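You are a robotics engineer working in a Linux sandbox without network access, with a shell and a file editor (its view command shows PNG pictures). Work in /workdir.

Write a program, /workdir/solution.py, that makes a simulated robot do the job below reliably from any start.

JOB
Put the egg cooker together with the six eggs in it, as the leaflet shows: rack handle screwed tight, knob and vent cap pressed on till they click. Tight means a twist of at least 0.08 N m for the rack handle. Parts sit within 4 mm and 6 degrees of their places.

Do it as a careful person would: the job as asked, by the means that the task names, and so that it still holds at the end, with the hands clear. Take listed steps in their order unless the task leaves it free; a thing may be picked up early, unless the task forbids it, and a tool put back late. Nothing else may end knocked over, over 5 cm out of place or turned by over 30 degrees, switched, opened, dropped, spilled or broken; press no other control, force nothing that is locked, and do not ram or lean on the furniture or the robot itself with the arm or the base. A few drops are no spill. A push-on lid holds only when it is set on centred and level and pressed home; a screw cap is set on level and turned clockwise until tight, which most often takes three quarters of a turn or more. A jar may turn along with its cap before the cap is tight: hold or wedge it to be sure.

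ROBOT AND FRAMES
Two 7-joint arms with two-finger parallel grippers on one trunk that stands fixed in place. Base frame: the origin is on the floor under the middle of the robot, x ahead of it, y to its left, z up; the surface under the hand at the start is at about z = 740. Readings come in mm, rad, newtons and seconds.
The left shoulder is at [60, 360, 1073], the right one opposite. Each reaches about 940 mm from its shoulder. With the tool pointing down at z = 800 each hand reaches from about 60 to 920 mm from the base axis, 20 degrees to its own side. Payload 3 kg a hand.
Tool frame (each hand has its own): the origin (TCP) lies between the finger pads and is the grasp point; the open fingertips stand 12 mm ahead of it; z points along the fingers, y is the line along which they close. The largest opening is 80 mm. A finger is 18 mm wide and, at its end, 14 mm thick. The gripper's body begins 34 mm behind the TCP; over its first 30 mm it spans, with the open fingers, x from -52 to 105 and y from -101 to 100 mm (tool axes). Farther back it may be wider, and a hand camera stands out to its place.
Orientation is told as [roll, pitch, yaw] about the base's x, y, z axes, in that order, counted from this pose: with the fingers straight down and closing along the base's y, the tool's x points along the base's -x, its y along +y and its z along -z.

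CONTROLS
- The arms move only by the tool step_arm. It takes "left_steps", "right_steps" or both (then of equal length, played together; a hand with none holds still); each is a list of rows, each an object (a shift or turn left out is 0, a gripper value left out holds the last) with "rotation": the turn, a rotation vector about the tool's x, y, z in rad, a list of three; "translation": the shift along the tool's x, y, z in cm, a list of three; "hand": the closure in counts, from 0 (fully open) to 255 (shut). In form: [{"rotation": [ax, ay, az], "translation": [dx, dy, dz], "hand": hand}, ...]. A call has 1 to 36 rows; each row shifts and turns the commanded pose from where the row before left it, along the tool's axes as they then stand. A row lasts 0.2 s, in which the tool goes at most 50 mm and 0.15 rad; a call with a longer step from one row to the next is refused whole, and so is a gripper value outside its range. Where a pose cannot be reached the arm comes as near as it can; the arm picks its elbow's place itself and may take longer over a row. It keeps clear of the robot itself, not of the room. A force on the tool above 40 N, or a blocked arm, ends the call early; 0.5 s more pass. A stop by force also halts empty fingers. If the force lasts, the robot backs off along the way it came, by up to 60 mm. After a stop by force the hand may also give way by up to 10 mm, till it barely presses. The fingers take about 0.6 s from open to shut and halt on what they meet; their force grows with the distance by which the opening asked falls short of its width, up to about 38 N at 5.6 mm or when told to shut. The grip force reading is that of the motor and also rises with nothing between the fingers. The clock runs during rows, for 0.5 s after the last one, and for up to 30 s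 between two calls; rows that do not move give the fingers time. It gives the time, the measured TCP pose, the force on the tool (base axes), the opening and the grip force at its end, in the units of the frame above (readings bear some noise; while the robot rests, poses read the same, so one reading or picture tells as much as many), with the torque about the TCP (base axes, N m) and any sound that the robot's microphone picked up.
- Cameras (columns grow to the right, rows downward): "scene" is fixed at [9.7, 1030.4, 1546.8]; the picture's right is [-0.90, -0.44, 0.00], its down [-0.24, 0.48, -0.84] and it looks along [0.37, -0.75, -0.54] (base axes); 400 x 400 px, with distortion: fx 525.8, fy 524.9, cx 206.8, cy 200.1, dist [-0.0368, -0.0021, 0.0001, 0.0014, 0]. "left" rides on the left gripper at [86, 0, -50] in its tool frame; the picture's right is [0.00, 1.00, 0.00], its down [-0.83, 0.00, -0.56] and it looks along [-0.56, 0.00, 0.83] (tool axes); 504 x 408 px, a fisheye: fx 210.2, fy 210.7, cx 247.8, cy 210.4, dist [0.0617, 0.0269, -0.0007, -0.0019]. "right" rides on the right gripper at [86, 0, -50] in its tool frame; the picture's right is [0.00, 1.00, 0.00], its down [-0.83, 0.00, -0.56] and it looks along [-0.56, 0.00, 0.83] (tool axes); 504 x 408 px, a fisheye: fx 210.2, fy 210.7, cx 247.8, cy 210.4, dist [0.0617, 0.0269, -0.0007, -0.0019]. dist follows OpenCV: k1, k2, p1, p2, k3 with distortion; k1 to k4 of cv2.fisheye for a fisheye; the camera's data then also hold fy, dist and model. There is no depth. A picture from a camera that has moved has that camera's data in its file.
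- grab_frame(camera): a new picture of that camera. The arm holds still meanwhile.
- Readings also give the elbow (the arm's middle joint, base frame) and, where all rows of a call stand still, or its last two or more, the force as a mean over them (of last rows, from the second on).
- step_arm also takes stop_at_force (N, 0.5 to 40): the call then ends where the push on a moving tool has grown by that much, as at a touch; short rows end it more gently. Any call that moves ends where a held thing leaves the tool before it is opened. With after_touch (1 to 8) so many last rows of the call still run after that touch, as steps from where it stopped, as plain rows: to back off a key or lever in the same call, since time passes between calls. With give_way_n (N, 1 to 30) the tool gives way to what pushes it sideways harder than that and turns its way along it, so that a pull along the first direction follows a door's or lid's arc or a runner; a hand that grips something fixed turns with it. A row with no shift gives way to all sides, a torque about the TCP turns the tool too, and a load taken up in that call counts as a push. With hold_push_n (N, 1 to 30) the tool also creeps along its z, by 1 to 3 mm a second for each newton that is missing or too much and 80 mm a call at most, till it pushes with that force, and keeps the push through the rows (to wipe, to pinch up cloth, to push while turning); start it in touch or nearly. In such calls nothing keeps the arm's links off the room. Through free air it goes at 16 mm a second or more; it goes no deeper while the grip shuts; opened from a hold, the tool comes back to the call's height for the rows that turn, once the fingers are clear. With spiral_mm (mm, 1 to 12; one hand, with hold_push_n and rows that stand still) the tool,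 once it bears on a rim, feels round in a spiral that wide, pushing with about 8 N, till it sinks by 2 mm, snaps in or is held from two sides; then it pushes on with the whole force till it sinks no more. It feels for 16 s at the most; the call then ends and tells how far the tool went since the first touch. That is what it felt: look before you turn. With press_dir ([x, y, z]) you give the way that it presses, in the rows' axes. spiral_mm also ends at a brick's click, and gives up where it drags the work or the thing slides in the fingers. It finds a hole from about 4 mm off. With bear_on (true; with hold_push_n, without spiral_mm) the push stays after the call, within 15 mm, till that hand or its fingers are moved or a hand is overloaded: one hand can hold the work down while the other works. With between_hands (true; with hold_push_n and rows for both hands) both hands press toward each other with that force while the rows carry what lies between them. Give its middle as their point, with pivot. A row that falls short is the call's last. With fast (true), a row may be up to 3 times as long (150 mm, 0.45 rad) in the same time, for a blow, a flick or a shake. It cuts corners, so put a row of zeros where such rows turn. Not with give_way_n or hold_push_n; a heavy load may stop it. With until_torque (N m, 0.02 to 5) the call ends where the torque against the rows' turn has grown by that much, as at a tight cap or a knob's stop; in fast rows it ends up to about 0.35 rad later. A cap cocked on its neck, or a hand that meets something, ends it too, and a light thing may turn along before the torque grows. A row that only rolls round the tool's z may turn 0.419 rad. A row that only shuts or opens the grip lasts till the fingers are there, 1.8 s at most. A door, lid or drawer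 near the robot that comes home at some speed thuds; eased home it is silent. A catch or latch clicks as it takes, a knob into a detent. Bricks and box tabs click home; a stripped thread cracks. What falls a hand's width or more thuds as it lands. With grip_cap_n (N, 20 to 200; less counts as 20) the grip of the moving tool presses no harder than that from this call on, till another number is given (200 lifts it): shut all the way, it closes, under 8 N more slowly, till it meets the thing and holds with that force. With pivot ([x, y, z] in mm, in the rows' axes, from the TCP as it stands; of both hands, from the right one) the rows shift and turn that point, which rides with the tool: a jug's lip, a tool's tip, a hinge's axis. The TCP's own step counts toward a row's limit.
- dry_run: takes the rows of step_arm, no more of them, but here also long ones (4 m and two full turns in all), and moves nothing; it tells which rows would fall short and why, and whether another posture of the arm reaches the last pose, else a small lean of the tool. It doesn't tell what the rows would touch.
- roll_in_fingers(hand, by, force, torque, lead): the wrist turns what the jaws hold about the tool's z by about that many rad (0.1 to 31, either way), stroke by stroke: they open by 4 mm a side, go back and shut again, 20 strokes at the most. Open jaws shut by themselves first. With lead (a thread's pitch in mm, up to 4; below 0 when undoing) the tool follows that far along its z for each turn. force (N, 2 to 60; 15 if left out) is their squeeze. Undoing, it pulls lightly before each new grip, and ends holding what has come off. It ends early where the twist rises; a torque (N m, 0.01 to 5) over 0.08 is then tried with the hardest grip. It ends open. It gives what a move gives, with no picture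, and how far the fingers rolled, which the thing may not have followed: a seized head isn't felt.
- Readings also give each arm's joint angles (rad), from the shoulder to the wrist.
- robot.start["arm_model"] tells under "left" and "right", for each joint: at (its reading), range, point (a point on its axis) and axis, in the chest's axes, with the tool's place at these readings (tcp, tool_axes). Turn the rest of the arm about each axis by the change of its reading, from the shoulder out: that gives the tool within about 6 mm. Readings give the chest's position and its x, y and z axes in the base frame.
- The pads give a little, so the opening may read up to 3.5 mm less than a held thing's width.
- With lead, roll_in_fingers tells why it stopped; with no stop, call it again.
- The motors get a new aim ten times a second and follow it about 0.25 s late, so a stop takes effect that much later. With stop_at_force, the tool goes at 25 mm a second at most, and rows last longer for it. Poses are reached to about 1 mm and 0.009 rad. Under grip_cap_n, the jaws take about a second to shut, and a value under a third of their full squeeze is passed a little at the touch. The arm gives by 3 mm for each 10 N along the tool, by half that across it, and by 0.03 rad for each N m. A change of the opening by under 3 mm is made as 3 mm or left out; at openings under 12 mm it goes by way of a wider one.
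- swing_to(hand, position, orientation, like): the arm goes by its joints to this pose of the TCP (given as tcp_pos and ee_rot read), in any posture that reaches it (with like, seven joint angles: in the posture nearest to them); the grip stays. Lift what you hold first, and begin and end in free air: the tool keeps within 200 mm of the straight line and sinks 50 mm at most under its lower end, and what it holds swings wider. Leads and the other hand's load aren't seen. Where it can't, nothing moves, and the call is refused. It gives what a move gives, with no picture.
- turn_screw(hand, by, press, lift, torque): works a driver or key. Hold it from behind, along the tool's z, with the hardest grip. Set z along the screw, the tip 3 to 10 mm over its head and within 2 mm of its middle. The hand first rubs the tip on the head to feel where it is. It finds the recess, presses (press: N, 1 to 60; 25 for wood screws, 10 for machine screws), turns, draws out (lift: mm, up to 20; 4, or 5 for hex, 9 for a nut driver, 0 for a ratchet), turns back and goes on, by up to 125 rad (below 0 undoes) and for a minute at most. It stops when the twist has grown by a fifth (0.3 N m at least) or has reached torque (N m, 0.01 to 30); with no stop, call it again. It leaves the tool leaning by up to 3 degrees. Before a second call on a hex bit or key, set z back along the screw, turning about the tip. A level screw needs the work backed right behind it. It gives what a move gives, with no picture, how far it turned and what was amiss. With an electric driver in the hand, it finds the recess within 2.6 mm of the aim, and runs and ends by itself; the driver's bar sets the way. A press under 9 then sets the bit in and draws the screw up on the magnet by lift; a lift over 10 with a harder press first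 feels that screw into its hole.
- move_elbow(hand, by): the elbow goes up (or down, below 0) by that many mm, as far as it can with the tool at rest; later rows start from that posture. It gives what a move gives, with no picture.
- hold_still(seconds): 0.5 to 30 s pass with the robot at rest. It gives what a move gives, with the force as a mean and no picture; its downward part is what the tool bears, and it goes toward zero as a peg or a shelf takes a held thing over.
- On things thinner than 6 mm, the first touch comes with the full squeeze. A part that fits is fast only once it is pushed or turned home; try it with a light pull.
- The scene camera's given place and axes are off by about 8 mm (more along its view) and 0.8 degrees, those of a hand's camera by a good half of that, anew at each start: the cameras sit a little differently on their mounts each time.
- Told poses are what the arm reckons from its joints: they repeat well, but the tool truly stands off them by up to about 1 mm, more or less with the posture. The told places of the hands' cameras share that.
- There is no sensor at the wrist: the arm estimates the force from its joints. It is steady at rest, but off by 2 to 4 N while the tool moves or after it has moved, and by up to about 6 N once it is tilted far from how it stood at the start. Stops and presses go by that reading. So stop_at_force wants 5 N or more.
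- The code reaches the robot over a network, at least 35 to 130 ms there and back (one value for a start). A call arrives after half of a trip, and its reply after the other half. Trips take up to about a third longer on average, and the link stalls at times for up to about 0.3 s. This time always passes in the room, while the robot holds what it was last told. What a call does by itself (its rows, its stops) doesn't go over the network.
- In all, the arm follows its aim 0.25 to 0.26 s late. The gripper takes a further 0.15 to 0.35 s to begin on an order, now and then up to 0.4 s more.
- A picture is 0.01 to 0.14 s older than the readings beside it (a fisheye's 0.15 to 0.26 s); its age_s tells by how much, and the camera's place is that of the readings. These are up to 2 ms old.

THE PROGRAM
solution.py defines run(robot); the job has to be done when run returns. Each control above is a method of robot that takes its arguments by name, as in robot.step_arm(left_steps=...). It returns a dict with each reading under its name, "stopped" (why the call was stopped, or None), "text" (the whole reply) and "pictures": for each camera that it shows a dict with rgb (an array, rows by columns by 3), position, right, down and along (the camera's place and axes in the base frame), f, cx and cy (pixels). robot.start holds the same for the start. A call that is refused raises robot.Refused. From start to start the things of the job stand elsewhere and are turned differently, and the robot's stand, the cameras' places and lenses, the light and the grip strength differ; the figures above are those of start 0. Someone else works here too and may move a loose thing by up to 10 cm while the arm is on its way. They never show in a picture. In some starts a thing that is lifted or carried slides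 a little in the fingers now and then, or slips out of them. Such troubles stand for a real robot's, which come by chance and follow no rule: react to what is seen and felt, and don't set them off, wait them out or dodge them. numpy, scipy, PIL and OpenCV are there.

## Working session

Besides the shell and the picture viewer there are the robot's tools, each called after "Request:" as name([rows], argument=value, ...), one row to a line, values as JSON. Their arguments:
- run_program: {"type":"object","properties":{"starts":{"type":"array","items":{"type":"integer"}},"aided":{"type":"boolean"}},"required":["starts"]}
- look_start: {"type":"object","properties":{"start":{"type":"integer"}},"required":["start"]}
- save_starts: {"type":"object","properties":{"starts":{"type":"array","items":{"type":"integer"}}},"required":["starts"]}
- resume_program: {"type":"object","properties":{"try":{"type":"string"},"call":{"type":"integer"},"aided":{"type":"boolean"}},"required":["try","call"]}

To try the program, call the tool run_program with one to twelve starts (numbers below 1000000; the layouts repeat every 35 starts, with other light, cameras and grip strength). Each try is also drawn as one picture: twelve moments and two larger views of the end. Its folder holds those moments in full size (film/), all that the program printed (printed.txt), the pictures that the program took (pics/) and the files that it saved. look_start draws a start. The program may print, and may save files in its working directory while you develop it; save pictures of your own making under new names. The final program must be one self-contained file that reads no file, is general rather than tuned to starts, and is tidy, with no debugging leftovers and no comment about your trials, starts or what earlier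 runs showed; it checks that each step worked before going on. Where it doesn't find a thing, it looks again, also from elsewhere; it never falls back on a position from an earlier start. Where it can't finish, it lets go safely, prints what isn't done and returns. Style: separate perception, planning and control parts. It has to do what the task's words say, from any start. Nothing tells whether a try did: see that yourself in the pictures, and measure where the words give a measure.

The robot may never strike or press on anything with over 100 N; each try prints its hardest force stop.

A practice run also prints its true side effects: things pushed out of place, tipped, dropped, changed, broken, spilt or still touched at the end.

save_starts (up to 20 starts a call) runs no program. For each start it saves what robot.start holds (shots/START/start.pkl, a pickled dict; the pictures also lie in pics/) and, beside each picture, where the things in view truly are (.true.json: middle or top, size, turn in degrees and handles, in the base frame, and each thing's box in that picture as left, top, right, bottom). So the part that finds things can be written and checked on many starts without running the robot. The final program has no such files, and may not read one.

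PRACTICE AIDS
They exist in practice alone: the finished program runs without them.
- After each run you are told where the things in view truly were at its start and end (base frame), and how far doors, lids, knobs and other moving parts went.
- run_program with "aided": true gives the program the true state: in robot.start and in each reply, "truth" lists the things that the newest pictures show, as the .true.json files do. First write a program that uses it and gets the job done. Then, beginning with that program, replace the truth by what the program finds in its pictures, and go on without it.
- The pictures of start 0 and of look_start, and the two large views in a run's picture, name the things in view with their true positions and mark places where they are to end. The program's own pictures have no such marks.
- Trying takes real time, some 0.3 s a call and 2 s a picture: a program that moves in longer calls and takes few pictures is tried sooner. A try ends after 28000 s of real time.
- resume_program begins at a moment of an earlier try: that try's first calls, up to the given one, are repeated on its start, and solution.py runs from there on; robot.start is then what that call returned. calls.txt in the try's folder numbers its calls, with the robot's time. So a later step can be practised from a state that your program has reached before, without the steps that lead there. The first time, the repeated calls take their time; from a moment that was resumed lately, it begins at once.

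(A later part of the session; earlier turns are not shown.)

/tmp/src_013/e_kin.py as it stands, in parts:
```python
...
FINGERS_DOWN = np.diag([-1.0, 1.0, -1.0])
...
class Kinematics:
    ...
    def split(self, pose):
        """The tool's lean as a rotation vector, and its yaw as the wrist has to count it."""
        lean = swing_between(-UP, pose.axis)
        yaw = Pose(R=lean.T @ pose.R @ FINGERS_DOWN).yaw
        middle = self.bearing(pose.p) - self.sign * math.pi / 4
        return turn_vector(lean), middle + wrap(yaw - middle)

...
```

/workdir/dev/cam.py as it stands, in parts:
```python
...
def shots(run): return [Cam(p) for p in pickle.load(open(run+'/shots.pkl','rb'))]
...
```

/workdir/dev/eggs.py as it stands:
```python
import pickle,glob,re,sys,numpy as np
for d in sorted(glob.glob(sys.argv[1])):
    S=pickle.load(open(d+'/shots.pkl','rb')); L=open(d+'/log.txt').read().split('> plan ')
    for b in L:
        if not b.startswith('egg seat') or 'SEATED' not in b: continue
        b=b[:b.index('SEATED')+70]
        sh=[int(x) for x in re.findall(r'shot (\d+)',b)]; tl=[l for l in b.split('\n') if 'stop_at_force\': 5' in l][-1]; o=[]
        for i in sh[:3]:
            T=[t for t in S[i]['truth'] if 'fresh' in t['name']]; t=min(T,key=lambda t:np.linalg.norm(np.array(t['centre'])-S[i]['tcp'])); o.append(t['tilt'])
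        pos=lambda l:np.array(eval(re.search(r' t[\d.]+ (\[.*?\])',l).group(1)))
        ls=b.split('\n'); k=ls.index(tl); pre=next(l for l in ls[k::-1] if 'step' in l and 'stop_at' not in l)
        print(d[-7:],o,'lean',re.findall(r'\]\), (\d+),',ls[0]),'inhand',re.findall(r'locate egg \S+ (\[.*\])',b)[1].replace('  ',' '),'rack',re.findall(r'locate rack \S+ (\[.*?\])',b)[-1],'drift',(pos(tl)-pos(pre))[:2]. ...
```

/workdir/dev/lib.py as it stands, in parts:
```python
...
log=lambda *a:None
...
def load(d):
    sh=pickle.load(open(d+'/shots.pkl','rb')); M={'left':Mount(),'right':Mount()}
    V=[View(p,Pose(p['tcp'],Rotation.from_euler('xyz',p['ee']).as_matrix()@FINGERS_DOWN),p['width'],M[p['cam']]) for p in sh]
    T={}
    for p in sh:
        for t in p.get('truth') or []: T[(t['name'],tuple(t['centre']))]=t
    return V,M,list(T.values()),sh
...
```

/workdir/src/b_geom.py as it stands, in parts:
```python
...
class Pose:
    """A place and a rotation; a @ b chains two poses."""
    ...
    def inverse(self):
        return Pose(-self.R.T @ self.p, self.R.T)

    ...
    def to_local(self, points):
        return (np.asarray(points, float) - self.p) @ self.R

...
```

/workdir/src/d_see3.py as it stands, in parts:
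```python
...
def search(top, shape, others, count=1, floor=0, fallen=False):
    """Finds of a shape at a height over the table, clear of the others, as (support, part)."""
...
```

View /workdir/v/a.png

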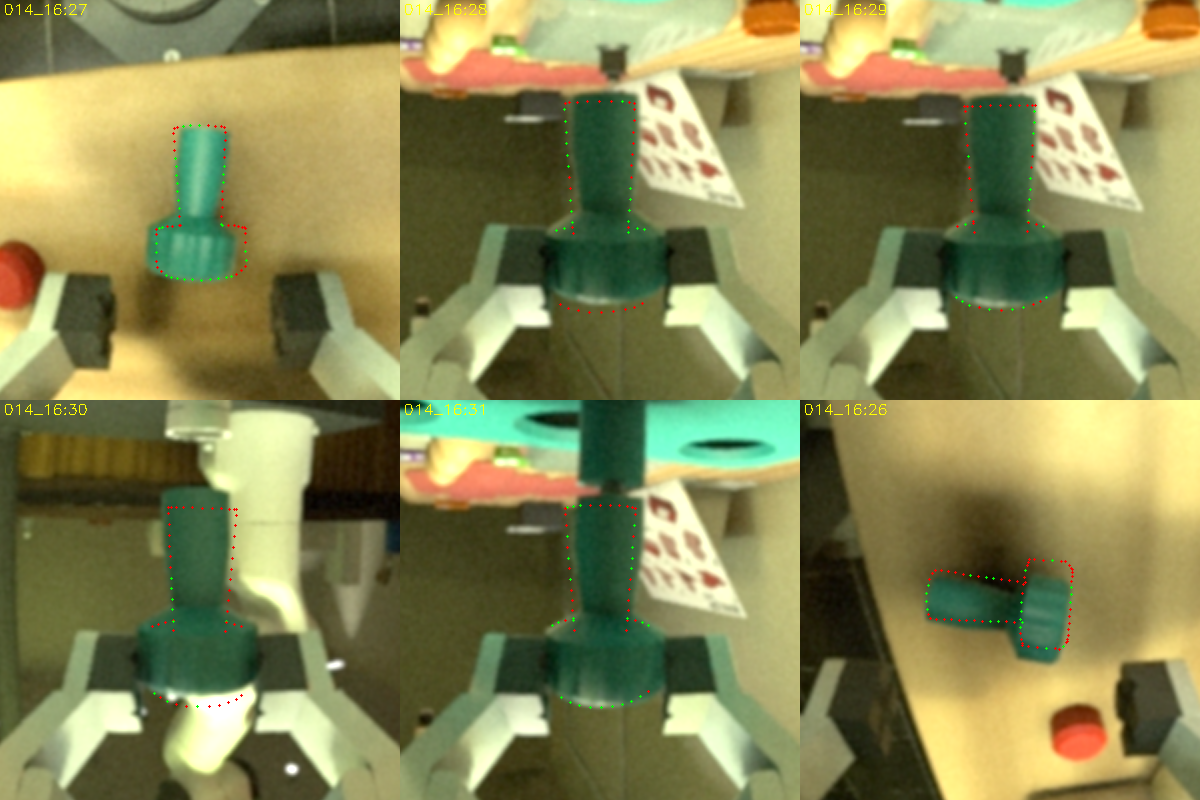

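```bash
cd /workdir; cat > dev/slide.py <<'EOF'
exec(open('/workdir/dev/lib.py').read())
import re
for d in sorted(glob.glob(sys.argv[1])):
    S=pickle.load(open(d+'/shots.pkl','rb')); L=open(d+'/log.txt').read().split('> plan ')
    for b in L[1:]:
        ls=b.split('\n'); g=[i for i,l in enumerate(ls) if 'grip_cap_n' in l]
        if not g: continue
        g=g[0]; pre=[int(x) for x in re.findall(r'shot (\d+)','\n'.join(ls[:g]))]; post=[int(x) for x in re.findall(r'shot (\d+)','\n'.join(ls[g:]))]
        if not post or not pre: continue
        m=re.search(r' t[\d.]+ (\[.*?\]) (\[.*?\])',ls[g]); H0=Pose(eval(m.group(1)),Rotation.from_euler('xyz',eval(m.group(2)),degrees=True).as_matrix()@FINGERS_DOWN)
        w=float(re.search(r' w ([\d.]+)',ls[g]).group(1)); s=S[post[0]]
        if abs(s['width']-w)>3: continue
        H1=Pose(s['tcp'],Rotation.from_euler('xyz',s['ee']).as_matrix()@FINGERS_DOWN)
        key=re.match(r'(.*?) (seat|SHIFT)',b).group(1).split()[-1]
        def near(T,H):
            T=[t for t in T if t['name'].endswith(key) ]
            return min(T,key=lambda t:np.linalg.norm(t['centre']-H.p)) if T else None
        t0,t1=near(S[pre[-1]]['truth'],H0),near(s['truth'],H1); loc=re.search(r'locate .*','\n'.join(ls[g:])).group(0)[7:]
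        sl=np.array(re.findall(r'\[(.*?)\]',loc)[0].split(),float)
        if t0 is None or t1 is None:
            if np.linalg.norm(sl)>2.5: print(d[9:],post[0],'(no truth)',loc)
            continue
        dl=H1.to_local(t1['centre'])-H0.to_local(t0['centre']); exp=(H1@H0.inverse()).tilt if t0['tilt']<3 else None
        if np.linalg.norm(dl[::2])>2.2 or exp is not None and abs(np.degrees(exp)-t1['tilt'])>3: print(d[9:],post[0],'slide',dl.round(0),'tilt',t0['tilt'],t1['tilt'],'|',loc)
EOF
OMP_NUM_THREADS=1 python3 dev/slide.py 'runs/01[34]_*' | tr -s ' '
```

```text
start17 50 slide [-5. 1. 6.] tilt 0 6 | poaching cup 0.42 [ 3.5 -0.1 -3.3] [ 0.7 2.4 -0. ]
start3 35 slide [-1. 2. 1.] tilt 0 4 | egg 0.75 [2. 1.6 1.2] [-2.2 -0.4 -0.4]
```

```bash
cd /workdir; python3 dev/eggs.py 'runs/014_start[78]' | tr -s ' '| cut -c1-150;  python3 dev/eggs.py 'runs/014_start23' | tr -s ' '| cut -c1-150; for r in 4 7 20; do echo == $r; grep -B9 -A12 "replanned None" runs/014_start$r/log.txt | grep "^>" | cut -c1-170; done
```

```text
_start7 [0, 3, 5] lean ['10', '10'] inhand [ 0.4 0.2 -1. ] [ 1.4 0. -0.1] rack [-2.1 2. 2.2] drift [-0.7 -0.8] touch -0.6 F [-0.9, -1.3, -0.7]
_start7 [0, 1, 3] lean ['10', '10'] inhand [-1.8 0.2 0.1] [-0.8 0.4 -0.1] rack [-0.7 -2.5 -1.1] drift [-1. 0.7] touch 0.1 F [-0.8, -0.8, -0.3]
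_start7 [15, 15, 16] lean ['0', '0'] inhand [-0.6 -1.8 -0.4] [-0.2 -1.4 0. ] rack [-1. -0.4 0.3] drift [0.6 1.1] touch 0.5 F [-0.7, 1.0, 0.5]
_start7 [0, 1, 0] lean ['10', '10'] inhand [-0.6 2.1 0.7] [0.1 0.2 0. ] rack [-0.9 -1.3 -0.1] drift [1.5 1.9] touch -0.6 F [-1.7, -0.8, -0.6]
_start7 [0, 0, 16] lean ['0', '0'] inhand [-0.9 1.7 -1. ] [ 0. 5. -0.] rack [-0.1 0.7 -0.2] drift [0.6 0.7] touch -0.2 F [-0.6, 1.2, -0.4]
_start7 [0, 1, 1] lean ['10', '10'] inhand [0.2 1.6 0.9] [-0.1 0.1 -0. ] rack [0.5 1.8 0.1] drift [ 1. -0.9] touch 0.1 F [1.9, -2.2, 0.7]
_start8 [0, 1, 1] lean ['20', '20'] inhand [ 1.1 -0.8 -0. ] [1.2 0.7 0.3] rack [-0.2 -1. -0.9] drift [-0.6 -0.3] touch -0.1 F [-2.9, 0.8, 2.1]
_start8 [0, 0, 1] lean ['10', '10'] inhand [ 1.4 1.5 -0.2] [-1.1 -0.2 0.1] rack [-1.6 1.7 1.3] drift [ 1.8 -0.4] touch -1.2 F [2.8, -0.5, 3.2]
_start8 [0, 0, 1] lean ['0', '0'] inhand [-1.2 2. 0.3] [-0.2 -1.3 0. ] rack [-0.8 -0.1 -0.2] drift [0.2 0.9] touch -0.8 F [0.3, 1.8, 3.1]
_start8 [0, 1, 3] lean ['0', '0'] inhand [-1.8 1. 0.6] [ 0.5 -1.5 -0. ] rack [-0.3 -1.1 -1.1] drift [0.6 0.8] touch 1.5 F [0.6, 1.5, 3.6]
_start8 [0, 1, 4] lean ['0', '0'] inhand [-1.3 2. 0.2] [-0.4 2.4 0. ] rack [ 0.6 -0.5 1.5] drift [0.6 1. ] touch -0.2 F [-1.1, 4.3, 3.4]
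_start8 [0, 0, 8] lean ['0', '0'] inhand [-0.2 2. 0.1] [0.7 1.8 0. ] rack [ 0.3 -0.2 0.3] drift [0.8 0.4] touch 1.3 F [-0.5, 1.9, 3.5]
start23 [0, 1, 1] lean ['20', '20'] inhand [ 1. -0.4 -0.3] [-0.5 0.3 0.1] rack [0.3 0.8 0.1] drift [0. 0.1] touch -0.8 F [1.7, 0.4, 0.9]
start23 [0, 1, 0] lean ['20', '20'] inhand [ 1.2 0.1 -0.1] [ 0.8 -0.3 0.2] rack [-0.7 0. 0.7] drift [ 1.4 -0.2] touch -0.5 F [0.4, -1.4, 1.2]
start23 [18, 19, 19] lean ['0', '0'] inhand [-0.6 2.7 -0.8] [-0.8 -3.8 0. ] rack [-1.7 -1.2 1. ] drift [ 0.4 -0.4] touch -1.9 F [0.3, 0.0, 1.4]
start23 [0, 2, 1] lean ['10', '10'] inhand [-0.9 1.1 0.8] [-0.9 -1.4 -0.2] rack [-0.3 -0.8 -0.4] drift [0. 0.5] touch 1.8 F [0.4, 1.3, 0.7]
start23 [0, 2, 11] lean ['0', '0'] inhand [-1.1 1. 0.5] [ 0.2 -2. 0. ] rack [-0.7 0.7 -0.2] drift [-0.4 -0.4] touch 0.4 F [-0.1, 1.5, 0.6]
start23 [0, 0, 1] lean ['0', '0'] inhand [-1.1 0.7 1.1] [-0.3 -0.7 -0. ] rack [-1. 0.2 0.2] drift [0.8 0.6] touch -0.2 F [0.5, 2.6, 1.6]
== 4
>   locate egg 0.37 [-0.7  2.5 -1.1] [ 0.6  4.4 -0. ]
>   locate egg 0.45 [-0.6  3.1 -1.7] [0.6 6.2 0.3]
>   locate rack 0.57 [1.1 1.  0.1] [ 0.  -0.  -0.2]
>   replanned None
> TROUBLE the egg can't be set down as it lies in the fingers
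>   locate egg 0.44 [-0.7 -0.3  0.4] [0.1 0.1 0. ]
>   touch -1.4
>   locate egg 0.37 [-2.  -0.3  0.2] [-3.8 -1.3 -0.1]
== 7
>   locate egg 0.39 [ 0.2  1.6 -1. ] [0.2 1.2 0. ]
>   locate egg 0.46 [-0.4  3.9 -1.5] [0.8 6.4 0.4]
>   locate rack 0.52 [0.1 0.6 1.1] [-0.   0.  -0.7]
>   replanned None
> TROUBLE the egg can't be set down as it lies in the fingers
>   locate egg 0.56 [-0.1 -0.2  0.1] [1.1 0.6 0. ]
>   touch -1.5
>   locate egg 0.41 [-1.7  0.   0.3] [-0.5  0.6  0. ]
== 20
>   locate timer knob 0.41 [ 1.1 -0.2  1.7] [ 0.1  0.5 -0. ]
>   locate timer knob 0.49 [ 7.1 -0.4  5.6] [ 1.5 11.8  0.4]
>   locate base 0.68 [ 0.1 -0.4 -0.6] [ 0.  0. -0.]
>   replanned None
> TROUBLE the timer knob can't be set down as it lies in the fingers
>   locate timer knob 0.43 [-0.1 -1.1 -1.4] [-0.5 -0.6  0.1]
>   touch 6.7
```

```bash
cd /workdir; for r in 4 7 20; do grep -B9 "replanned None" runs/014_start$r/log.txt | grep -o "shot [0-9]*" | tail -1; done; python3 - <<'EOF'
import re
for r,k in ((7,4),(23,4),(8,5)):
    b=[b for b in open(f'/workdir/runs/014_start{r}/log.txt').read().split('> plan ') if b.startswith('egg seat') and 'SEATED' in b][k]
    b=b[:b.index('SEATED')+70].split('\n'); print(r,b[0][:140]); print('\n'.join(l[:150] for l in b[-14:] if not l.startswith('>') or 'SEAT' in l))
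EOF
```

```text
shot 38
shot 36
shot 11
7 egg seat right 18.5 [(6.0, array([ 497., -247.,  775.]), 0, 10), (6.0, array([611., 101., 819.]), 0, 90)]
#209 step r 24  t472.3 [614.1, 105.8, 849.2] [-0.1, -0.1, 90.3] F [-1.0, 0.0, -0.2] w 40.5 g 18.1  
#210 shot 50 right 
#211 step r 3  t473.8 [610.8, 100.1, 831.8] [-5.0, 0.4, 90.2] F [-2.5, 0.6, -0.8] w 40.5 g 17.8  
#212 step r 13 {'stop_at_force': 5} t476.6 [611.4, 100.8, 819.1] [-5.2, 0.0, 90.2] F [-0.6, 1.2, -0.4] w 40.5 g 18.0 stopped in row 11 (right hand): t
#213 step r 1  t478.0 [611.5, 99.4, 819.8] [-5.3, -0.1, 90.2] F [0.0, 0.4, -0.2] w 48.6 g 0.1  
#214 step r 5  t479.6 [611.2, 99.0, 839.5] [-5.2, -0.1, 90.2] F [-0.2, -0.6, -0.6] w 48.6 g 0.1  
#215 step r 3  t480.8 [611.4, 99.6, 864.9] [-5.3, -0.1, 90.2] F [-0.6, -0.5, 0.5] w 48.6 g 0.1  
#216 shot 51 right 
> SEATED egg True [-0.3   1.9  -0.34] 10.7 q3 0.234
#217 step r 17  t485
23 egg seat right 20.5 [(6.0, array([ 499., -246.,  776.]), 0, 34), (12.0, array([572., 101., 819.]), 0, 97)]
#192 step r 3  t473.5 [572.3, 101.4, 830.1] [2.2, -0.5, 97.3] F [-0.1, -0.1, -0.8] w 40.3 g 19.8  
#193 step r 2  t474.4 [573.4, 102.5, 830.9] [2.2, -0.5, 97.3] F [0.5, -0.6, -0.4] w 40.3 g 19.7  
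#194 step r 2  t475.4 [572.5, 102.6, 830.7] [1.9, 0.1, 97.3] F [0.0, -0.5, 0.0] w 40.3 g 19.5  
#195 step r 13 {'stop_at_force': 5} t478.4 [572.1, 102.2, 819.1] [1.8, -0.4, 97.4] F [-0.1, 1.5, 0.6] w 40.3 g 20.0 stopped in row 12 (right hand): to
#196 step r 1  t480.0 [573.2, 101.2, 818.5] [2.2, -0.6, 97.4] F [-0.4, -0.3, 0.3] w 48.4 g 0.1  
#197 step r 5  t481.6 [573.5, 100.6, 838.3] [2.2, -0.6, 97.4] F [0.5, 0.2, -0.4] w 48.4 g 0.1  
#198 step r 3  t482.8 [573.1, 101.0, 863.5] [2.3, -0.6, 97.3] F [-0.4, 0.6, 0.8] w 48.4 g 0.0  
#199 shot 45 right 
> SEATED egg True [-1.8   1.7  -1.54] 11.6 q3 0.433
#200 step r 18  t487
8 egg seat right 19.0 [(6.0, array([ 526., -306.,  775.]), 0, 10), (6.0, array([648., -18., 818.]), 0, 68)]
#202 step r 17  t503.5 [651.5, -23.8, 849.4] [0.1, -0.2, 68.4] F [-0.2, 1.1, 0.0] w 40.4 g 20.2  
#203 shot 45 right 
#204 step r 3  t505.0 [648.7, -19.4, 830.8] [-1.8, 0.2, 68.4] F [-2.3, -0.5, 1.5] w 40.4 g 20.8  
#205 step r 13 {'stop_at_force': 5} t507.6 [649.5, -19.0, 820.2] [-2.2, -0.1, 68.4] F [-0.5, 1.9, 3.5] w 40.4 g 20.5 stopped in row 10 (right hand): t
#206 step r 1  t509.1 [649.2, -19.3, 820.2] [-2.2, -0.1, 68.4] F [-0.7, 0.7, 2.1] w 48.4 g 0.1  
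#207 step r 5  t510.7 [648.9, -19.6, 839.9] [-2.2, -0.1, 68.4] F [-0.9, 0.2, 2.5] w 48.4 g 0.1  
#208 step r 3  t511.9 [648.9, -19.7, 865.4] [-2.2, -0.1, 68.4] F [-0.4, -0.9, 1.5] w 48.4 g 0.0  
#209 shot 46 right 
> SEATED egg True [ 0.3  -1.    1.36] 2.0 q3 0.284
```

```bash
cd /workdir; wc -l src/*.py dev/dbg.py; cat src/a_head.py src/b_geom.py src/c_parts.py
```

```text
    17 src/a_head.py
   285 src/b_geom.py
    76 src/c_parts.py
   151 src/d_see.py
    50 src/d_see2.py
   227 src/d_see3.py
   117 src/d_see4.py
   101 src/e_kin.py
   263 src/f_plan.py
   124 src/f_plan2.py
   145 src/g_ctl.py
   402 src/h_job.py
    48 dev/dbg.py
  2006 total
"""Assembles the egg cooker as its leaflet shows.

Order of work: beaker and timer knob, rack, rack handle, six eggs, upper tier,
four poaching cups, lid, vent cap.  Lengths are in mm, angles in rad.

The file has five parts: geometry (poses and shapes), perception (finding parts
in the hand cameras' pictures), planning (reach and clearance), control (moving
one arm) and the job itself.
"""
import itertools
import math

import cv2
import numpy as np
from scipy import ndimage
from scipy.spatial.transform import Rotation


# =============================================================================
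# Geometry
# =============================================================================

UP = np.array([0.0, 0.0, 1.0])


def unit(v):
    v = np.asarray(v, float)
    return v / (np.linalg.norm(v, axis=-1, keepdims=True) + 1e-12)


def turn(vector):
    """Rotation matrix of a rotation vector."""
    return cv2.Rodrigues(np.asarray(vector, float))[0]


def turn_vector(matrix):
    return Rotation.from_matrix(matrix).as_rotvec()


def about_z(angle):
    return turn(UP * angle)


def swing_between(a, b):
    """The smallest rotation that takes direction a to direction b."""
    normal = np.cross(a, b)
    size = np.linalg.norm(normal)
    if size < 1e-9:
        normal = np.cross(a, [1.0, 0.0, 0.0] if abs(a[0]) < 0.9 else [0.0, 1.0, 0.0])
    return turn(unit(normal) * math.atan2(size, np.dot(a, b)))


def wrap(angle, period=2 * math.pi):
    return (angle + period / 2) % period - period / 2


class Pose:
    """A place and a rotation; a @ b chains two poses."""

    def __init__(self, p=(0.0, 0.0, 0.0), R=None):
        self.p = np.array(p, float)
        self.R = np.eye(3) if R is None else np.array(R, float)

    @staticmethod
    def flat(x, y, z, yaw=0.0):
        return Pose([x, y, z], about_z(yaw))

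    def __matmul__(self, other):
        return Pose(self.p + self.R @ other.p, self.R @ other.R)

    def inverse(self):
        return Pose(-self.R.T @ self.p, self.R.T)

    def to_world(self, points):
        return np.asarray(points, float) @ self.R.T + self.p

    def to_local(self, points):
        return (np.asarray(points, float) - self.p) @ self.R

    def shifted(self, offset):
        return Pose(self.p + offset, self.R)

    def raised(self, height):
        return self.shifted(UP * height)

    def turned(self, matrix, pivot):
        return Pose(pivot + matrix @ (self.p - pivot), matrix @ self.R)

    def angle_to(self, other):
        return np.linalg.norm(turn_vector(other.R @ self.R.T))

    @property
    def axis(self):
        return self.R[:, 2]

    @property
    def tilt(self):
        return math.acos(np.clip(self.R[2, 2], -1, 1))

    @property
    def yaw(self):
        return math.atan2(self.R[1, 0] - self.R[0, 1], self.R[0, 0] + self.R[1, 1])


# Colour cues, as weights on the logarithms of red, green and blue.  An edge's
# cue says in which way its inner side differs from its outer side.
ANY = np.zeros(3)
BRIGHT = np.array([1.0, 1.0, 1.0]) / 3
TEAL = np.array([-1.0, 0.7, 0.3])
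RED = np.array([1.0, -1.0, 0.0])
PALE = np.array([-1.0, 0.0, 1.0])


class Loop:
    """A level edge with the form of a rounded rectangle or a circle."""

    def __init__(self, half, corner, z, cue, at=(0.0, 0.0), keep=None, spacing=4.0):
        hx, hy = (half, half) if np.isscalar(half) else half
        points, normals = [], []
        arc_count = max(4, round(corner * math.pi / 2 / spacing))
        for quarter, (sx, sy) in enumerate(((1, 1), (-1, 1), (-1, -1), (1, -1))):
            angles = (quarter + (np.arange(arc_count) + 0.5) / arc_count) * math.pi / 2
            out = np.stack([np.cos(angles), np.sin(angles)], 1)
            centre = np.array([sx * (hx - corner), sy * (hy - corner)])
            points.append(centre + corner * out)
            normals.append(out)
            following = centre * ((-1, 1) if quarter % 2 == 0 else (1, -1))
            count = round(np.linalg.norm(following - centre) / spacing)
            side = np.array([-math.sin(quarter * math.pi / 2), math.cos(quarter * math.pi / 2)])
            shares = (np.arange(count)[:, None] + 0.5) / max(count, 1)
            points.append(centre + shares * (following - centre) + corner * side)
            normals.append(np.tile(side, (count, 1)))
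        points, normals = np.concatenate(points) + at, np.concatenate(normals)
        if keep:
            normals, points = normals[keep(points)], points[keep(points)]
        self.points = np.column_stack([points, np.full(len(points), z)])
        self.normals = np.column_stack([normals, np.zeros(len(points))])
        self.z, self.cue = z, cue


def circle(radius, z, cue, at=(0.0, 0.0)):
    return Loop(radius, radius, z, cue, at, spacing=3.0)


class Prism:
    """An upright solid on a rounded rectangle."""

    def __init__(self, half, corner, z0, z1, at=(0.0, 0.0)):
        self.half, self.corner, self.at = np.broadcast_to(half, 2), corner, np.array(at)
        self.z0, self.z1 = z0, z1

    def distance(self, points):
        q = np.abs(points[..., :2] - self.at) - self.half + self.corner
        side = (np.hypot(np.maximum(q[..., 0], 0), np.maximum(q[..., 1], 0))
                + np.minimum(q.max(-1), 0) - self.corner)
        end = np.maximum(self.z0 - points[..., 2], points[..., 2] - self.z1)
        return np.hypot(np.maximum(side, 0), np.maximum(end, 0)) + np.minimum(np.maximum(side, end), 0)

    def surface(self, spacing):
        """Points that cover the solid's skin."""
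        levels = np.linspace(self.z0, self.z1, math.ceil((self.z1 - self.z0) / spacing) + 1)
        grids = [np.linspace(-h, h, math.ceil(2 * h / spacing) + 1) for h in self.half]
        x, y = (g.ravel() for g in np.meshgrid(*grids))
        rim = (np.abs(x) == self.half[0]) | (np.abs(y) == self.half[1])
        flat = np.column_stack([x, y])
        core = np.clip(flat, self.corner - self.half, self.half - self.corner)
        reach = np.linalg.norm(flat - core, axis=1, keepdims=True)
        flat = core + unit(flat - core) * np.minimum(reach, self.corner) + self.at
        layers = [flat if z in (self.z0, self.z1) else flat[rim] for z in levels]
        return np.concatenate([np.column_stack([f, np.full(len(f), z)]) for f, z in zip(layers, levels)])


class Lathe:
    """A solid of revolution, from (radius, height) pairs that go upward."""

    def __init__(self, profile, cue=None, at=(0.0, 0.0)):
        self.profile = np.array([(0, profile[0][1]), *profile, (0, profile[-1][1])], float)
        self.cue, self.at = cue, np.array([*at, 0.0])
        self.steps = np.diff(self.profile, axis=0)
        self.faces = unit(self.steps[:, ::-1] * (1, -1))
        self.z0, self.z1 = self.profile[0, 1], self.profile[-1, 1]

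    def radius_at(self, z):
        return np.interp(z, self.profile[1:-1, 1], self.profile[1:-1, 0], left=0, right=0)

    def distance(self, points):
        r = np.hypot(points[..., 0] - self.at[0], points[..., 1] - self.at[1])
        z = points[..., 2]
        nearest = np.full(r.shape, np.inf)
        for (r0, z0), (dr, dz) in zip(self.profile, self.steps):
            share = np.clip(((r - r0) * dr + (z - z0) * dz) / (dr * dr + dz * dz), 0, 1)
            nearest = np.minimum(nearest, (r - r0 - share * dr) ** 2 + (z - z0 - share * dz) ** 2)
        return np.sqrt(nearest) * np.where(r < self.radius_at(z), -1, 1)

    def _along_profile(self, spacing):
        """Points on the profile and the profile's normals there."""
        counts = np.maximum(1, np.round(np.linalg.norm(self.steps, axis=1) / spacing)).astype(int)
        index = np.repeat(np.arange(len(counts)), counts)
        shares = np.concatenate([(np.arange(n) + 0.5) / n for n in counts])
        return self.profile[index] + shares[:, None] * self.steps[index], self.faces[index]

    def surface(self, spacing):
        rings = np.concatenate([self._along_profile(spacing)[0], self.profile])
        angles = [np.linspace(0, 2 * math.pi, math.ceil(2 * math.pi * r / spacing) + 1, endpoint=False)
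                  for r, _ in rings]
        return self.at + np.concatenate([np.column_stack([r * np.cos(a), r * np.sin(a), np.full(len(a), z)])
                                         for (r, z), a in zip(rings, angles)])

    def outline(self, eye):
        """Points of the outline as seen from eye, with their outward normals."""
        eye = eye - self.at
        reach, bearing = math.hypot(eye[0], eye[1]) + 1e-6, math.atan2(eye[1], eye[0])
        rz, normal = self._along_profile(2.5)
        cosine = (rz[:, 0] - normal[:, 1] * (eye[2] - rz[:, 1]) / np.maximum(normal[:, 0], 1e-6)) / reach
        seen = np.abs(cosine) < 0.98
        angles = bearing + np.concatenate([np.arccos(cosine[seen]), -np.arccos(cosine[seen])])
        rz, normal = np.tile(rz[seen], (2, 1)), np.tile(normal[seen], (2, 1))

        def revolve(pairs, angles):
            return np.column_stack([pairs[:, 0] * np.cos(angles), pairs[:, 0] * np.sin(angles), pairs[:, 1]])

        points, normals = [revolve(rz, angles)], [revolve(normal, angles)]
        for (r, z), below, above in zip(self.profile[1:-1], self.faces[:-1], self.faces[1:]):
            if below[0] * above[1] - below[1] * above[0] <= 0:
                continue
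            angles = bearing + np.linspace(0, 2 * math.pi, max(12, round(2.5 * r)), endpoint=False)
            facing = [n[0] * (reach * np.cos(angles - bearing) - r) + n[1] * (eye[2] - z) for n in (below, above)]
            edge = facing[0] * facing[1] < 0
            blend = np.abs(facing[1][edge, None]) * below + np.abs(facing[0][edge, None]) * above
            points.append(revolve(np.tile((r, z), (edge.sum(), 1)), angles[edge]))
            normals.append(revolve(unit(blend), angles[edge]))
        return np.concatenate(points) + self.at, np.concatenate(normals)


class Shape:
    """A part's solids, visible edges and colour; the origin is the middle of its foot."""

    def __init__(self, name, solids, loops=(), tint=(0, 0, 0), symmetry=0, tilts=(0,), fallen=(), decks=(), bulk=()):
        self.name, self.solids, self.loops = name, solids, loops
        self.tint = np.array(tint)  # its colour against the table top's, as View.tints counts it
        self.symmetry = symmetry  # smallest turn that leaves it alike; 0 for a round part
        self.tilts = np.radians(tilts)  # tilts of its axis at which it usually rests on the table
        self.all_tilts = np.radians([*tilts, *fallen])  # and those that it may take after a fall
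        self.decks = decks  # heights at which other parts may come to lie on it
        self.skin = np.concatenate([s.surface(6.0) for s in solids])
        self.fine_skin = np.concatenate([s.surface(1.0) for s in (*solids, *bulk)]).astype(np.float32)
        self.height = max(s.z1 for s in solids)
        self.middle = UP * self.height / 2
        self.radius = np.hypot(self.skin[:, 0], self.skin[:, 1]).max()
        self.reach = np.linalg.norm(self.skin - self.middle, axis=1).max()

    def distance(self, points):
        return np.min([s.distance(points) for s in self.solids], axis=0)

    def resting(self, tilt):
        """Its pose at that tilt, counted from the point of the table under its middle."""
        R = turn([0, tilt, 0])
        return Pose(-R @ self.middle - UP * ((self.skin - self.middle) @ R[2]).min(), R)

    def settled(self, pose, like):
        """The pose with the tilt and the height of another pose, and its own place and heading."""
        middle = pose.to_world(self.middle)
        heading = math.atan2(np.cross(like.axis, pose.axis)[2], like.axis[:2] @ pose.axis[:2]) * (like.tilt > 0.5)
        pose = pose.turned(swing_between(pose.axis, about_z(heading) @ like.axis), middle)
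        return pose.raised(like.to_world(self.middle)[2] - middle[2])

    def alike_near(self, goal, pose):
        """The goal, turned about its axis as near to the pose as leaves the shape looking the same."""
        yaw = (goal.inverse() @ pose).yaw
        return goal @ Pose(R=about_z(yaw - wrap(yaw, self.symmetry) if self.symmetry else yaw))

    def edges(self, eye):
        """Edge points, their tangents, outward normals and cues, as seen from eye."""
        parts = [(l.points, np.cross(UP, l.normals), l.normals, l.cue) for l in self.loops if eye[2] > l.z]
        for solid in self.solids:
            if isinstance(solid, Lathe) and solid.cue is not None:
                points, normals = solid.outline(eye)
                parts.append((points, unit(np.cross(normals, eye - points)), normals, solid.cue))
        if not parts:
            return (np.zeros((0, 3)),) * 4
        cues = np.concatenate([np.tile(part[3], (len(part[0]), 1)) for part in parts])
        return (*(np.concatenate([part[i] for part in parts]) for i in range(3)), cues)


class Part:
    """A shape at a pose in the base frame."""

    def __init__(self, shape, pose):
        self.shape, self.pose = shape, pose
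        self.on = None  # the part that carries it, once it is in its seat

    @property
    def middle(self):
        return self.pose.to_world(self.shape.middle)

    def distance(self, points):
        """Distance of points from the part; only a lower bound for far points."""
        result = np.linalg.norm(points - self.middle, axis=-1) - self.shape.reach
        near = result < 30
        if near.any():
            result[near] = self.shape.distance(self.pose.to_local(points[near]))
        return result

# -----------------------------------------------------------------------------
# The cooker's parts and the hand.  A part's y axis runs along its long side;
# the base's control panel lies on its -x side.
# -----------------------------------------------------------------------------

TABLE = 740.0
WELL, SHAFT = (-114.0, -40.0), (-111.0, 38.0)
EGG_HOLES = [(x, y) for y in (0, -60, 60) for x in (35, -35)]
CUP_HOLES = [(x, y) for x in (32.7, -32.7) for y in (-50, 50)]


def lip(z0, z1):
    """The low wall round the top of the base and of the tier."""
    return ([Prism((2, 82), 1, z0, z1, (x, 0)) for x in (-69, 69)]
            + [Prism((55, 2), 1, z0, z1, (0, y)) for y in (-96, 96)]
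            + [Prism(3, 3, z0, z1, (x, y)) for x in (-63, 63) for y in (-90, 90)])


def egg_profile():
    angles = np.linspace(0.15, math.pi - 0.15, 15)
    return list(zip(21.6 * np.sin(angles) * (1 + 0.04 * np.cos(angles)), 28 - 28.4 * np.cos(angles)))


BASE = Shape(
    "base",
    [Prism((77, 104), 31, 0, 40.5), Prism((40, 74.5), 12.5, 0, 28, (-102.3, 0)), *lip(40, 56),
     Prism((5, 75), 1, 40, 47.5, (-72, 0)), Lathe([(2.8, 28), (2.8, 39)], -BRIGHT, SHAFT)],
    [Loop((66.6, 93.5), 20, 56, -BRIGHT), Loop((66.6, 93.5), 20, 40.7, BRIGHT),
     Loop((76.6, 103.4), 31, 47.6, BRIGHT + PALE / 2, keep=lambda p: p[:, 0] > -60),
     Loop((40, 74.1), 12.5, 28, BRIGHT + PALE / 2, (-101.6, 0), keep=lambda p: p[:, 0] < -84),
     circle(16.5, 28, -BRIGHT, WELL)],
    tint=(-0.15, 0.29, 0.3), symmetry=2 * math.pi, decks=(14, 28, 40))
RACK = Shape(
    "rack",
    [Prism((65, 92), 18, 0, 15), Lathe([(7.8, 19), (7.8, 41)], -BRIGHT), Lathe([(3, 41), (3, 51)], -TEAL)],
    [Loop((64.7, 91.5), 18, 19.6, TEAL + BRIGHT), *(circle(18.5, 19.6, -BRIGHT, at) for at in EGG_HOLES),
     *(circle(16, 15, -TEAL, at) for at in EGG_HOLES)],
    tint=(-0.67, 0.29, -0.15), symmetry=math.pi, decks=(5, 12, 19), bulk=[Prism((65, 92), 18, 0, 19)])
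TIER = Shape(
    "upper tier",
    [Prism((75, 102), 28, 0, 88), *lip(88, 96), Lathe([(7.8, 88), (7.8, 118)], -BRIGHT)],
    [Loop((66.2, 93.1), 20, 96, -BRIGHT), Loop((74.5, 101.4), 28, 88, BRIGHT),
     *(circle(24.9, 88, -BRIGHT, at) for at in CUP_HOLES)],
    tint=(-0.14, 0.2, 0.15), symmetry=math.pi, decks=(74, 88))
LID = Shape(
    "lid",
    [Prism((75, 102), 28, 0, 20), Prism((69, 96), 22, 20, 34), Prism((61.5, 88.7), 14.5, 34, 46),
     Lathe([(15.8, 46.4), (12.8, 50), (11.8, 50.5), (11.8, 70.3), (5.8, 70.3), (5.8, 77)], -BRIGHT)],
    [Loop((61.1, 88.1), 14.5, 47.2, BRIGHT), Loop((74.6, 101.5), 28, 18, PALE / 2 + TEAL / 2)],
    tint=(-0.2, 0.27, 0.05), symmetry=math.pi, decks=(46,))
CUP = Shape("poaching cup", [Lathe([(19.3, 0), (21.5, 13.5), (27.5, 13.5), (28.3, 32)], RED)],
            [circle(25.8, 32, -BRIGHT)], tint=(0.39, -0.38, -0.6), fallen=(87.5, 180))
KNOB = Shape("timer knob", [Lathe([(14.5, 0), (13, 18)], -BRIGHT)], tint=(-0.15, 0.19, -0.75), fallen=(94.8, 180))
CAP = Shape("vent cap", [Lathe([(11.8, 0), (11.8, 12.4), (9.8, 14.7)], RED)], tint=(0.67, 0.13, -0.37),
            fallen=(90, 180))
BEAKER = Shape("water beaker", [Lathe([(12.6, 0), (17, 66)], ANY)],
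               [circle(14.6, 66, -BRIGHT), circle(17.2, 66, BRIGHT)], tint=(-0.08, 0.14, -0.3), fallen=(86.2,))
EGG = Shape("egg", [Lathe(egg_profile(), ANY)], tint=(0.02, -0.04, -0.1), tilts=(0, 87))
HANDLE = Shape("rack handle", [Lathe([(8.1, 0), (6.2, 30.8), (13.7, 30.8), (13.7, 42), (11.6, 44)], ANY)],
               tint=(-0.68, 0.23, -0.35), tilts=(0, 78.5), fallen=(180,))
LEAFLET = Shape("leaflet", [Prism((153, 210), 1, 0, 2)],
                [Loop((148.5, 210), 1, 2, BRIGHT + PALE, (-4.5, 0), keep=lambda p: p[:, 0] > 85, spacing=6)],
                tint=(-0.16, 0.23, 0.25), symmetry=2 * math.pi, tilts=(60,))

# The hand in the tool's axes.
CAMERA = np.array([86.0, 0.0, -50.0])
PALM = Prism((19, 101), 6, -60, -34)
HAND_BODY = [PALM, Prism((26, 102), 8, -106, -60), Prism((17, 18), 1, -80, -42, (-37, 0)),
             Prism((16, 18), 1, -82, -47, (89, 0)), Prism((26, 8), 1, -96, -68, (50, 0))]


def finger_solids(opening):
    sections = (((9, 7), 7, -8, 12), ((9.5, 7), 12, -19, -8), ((10.5, 10), 16, -34, -19))
    return [Prism(half, 1, z0, z1, (0, side * (opening / 2 + out)))
            for side in (-1, 1) for half, out, z0, z1 in sections]
```

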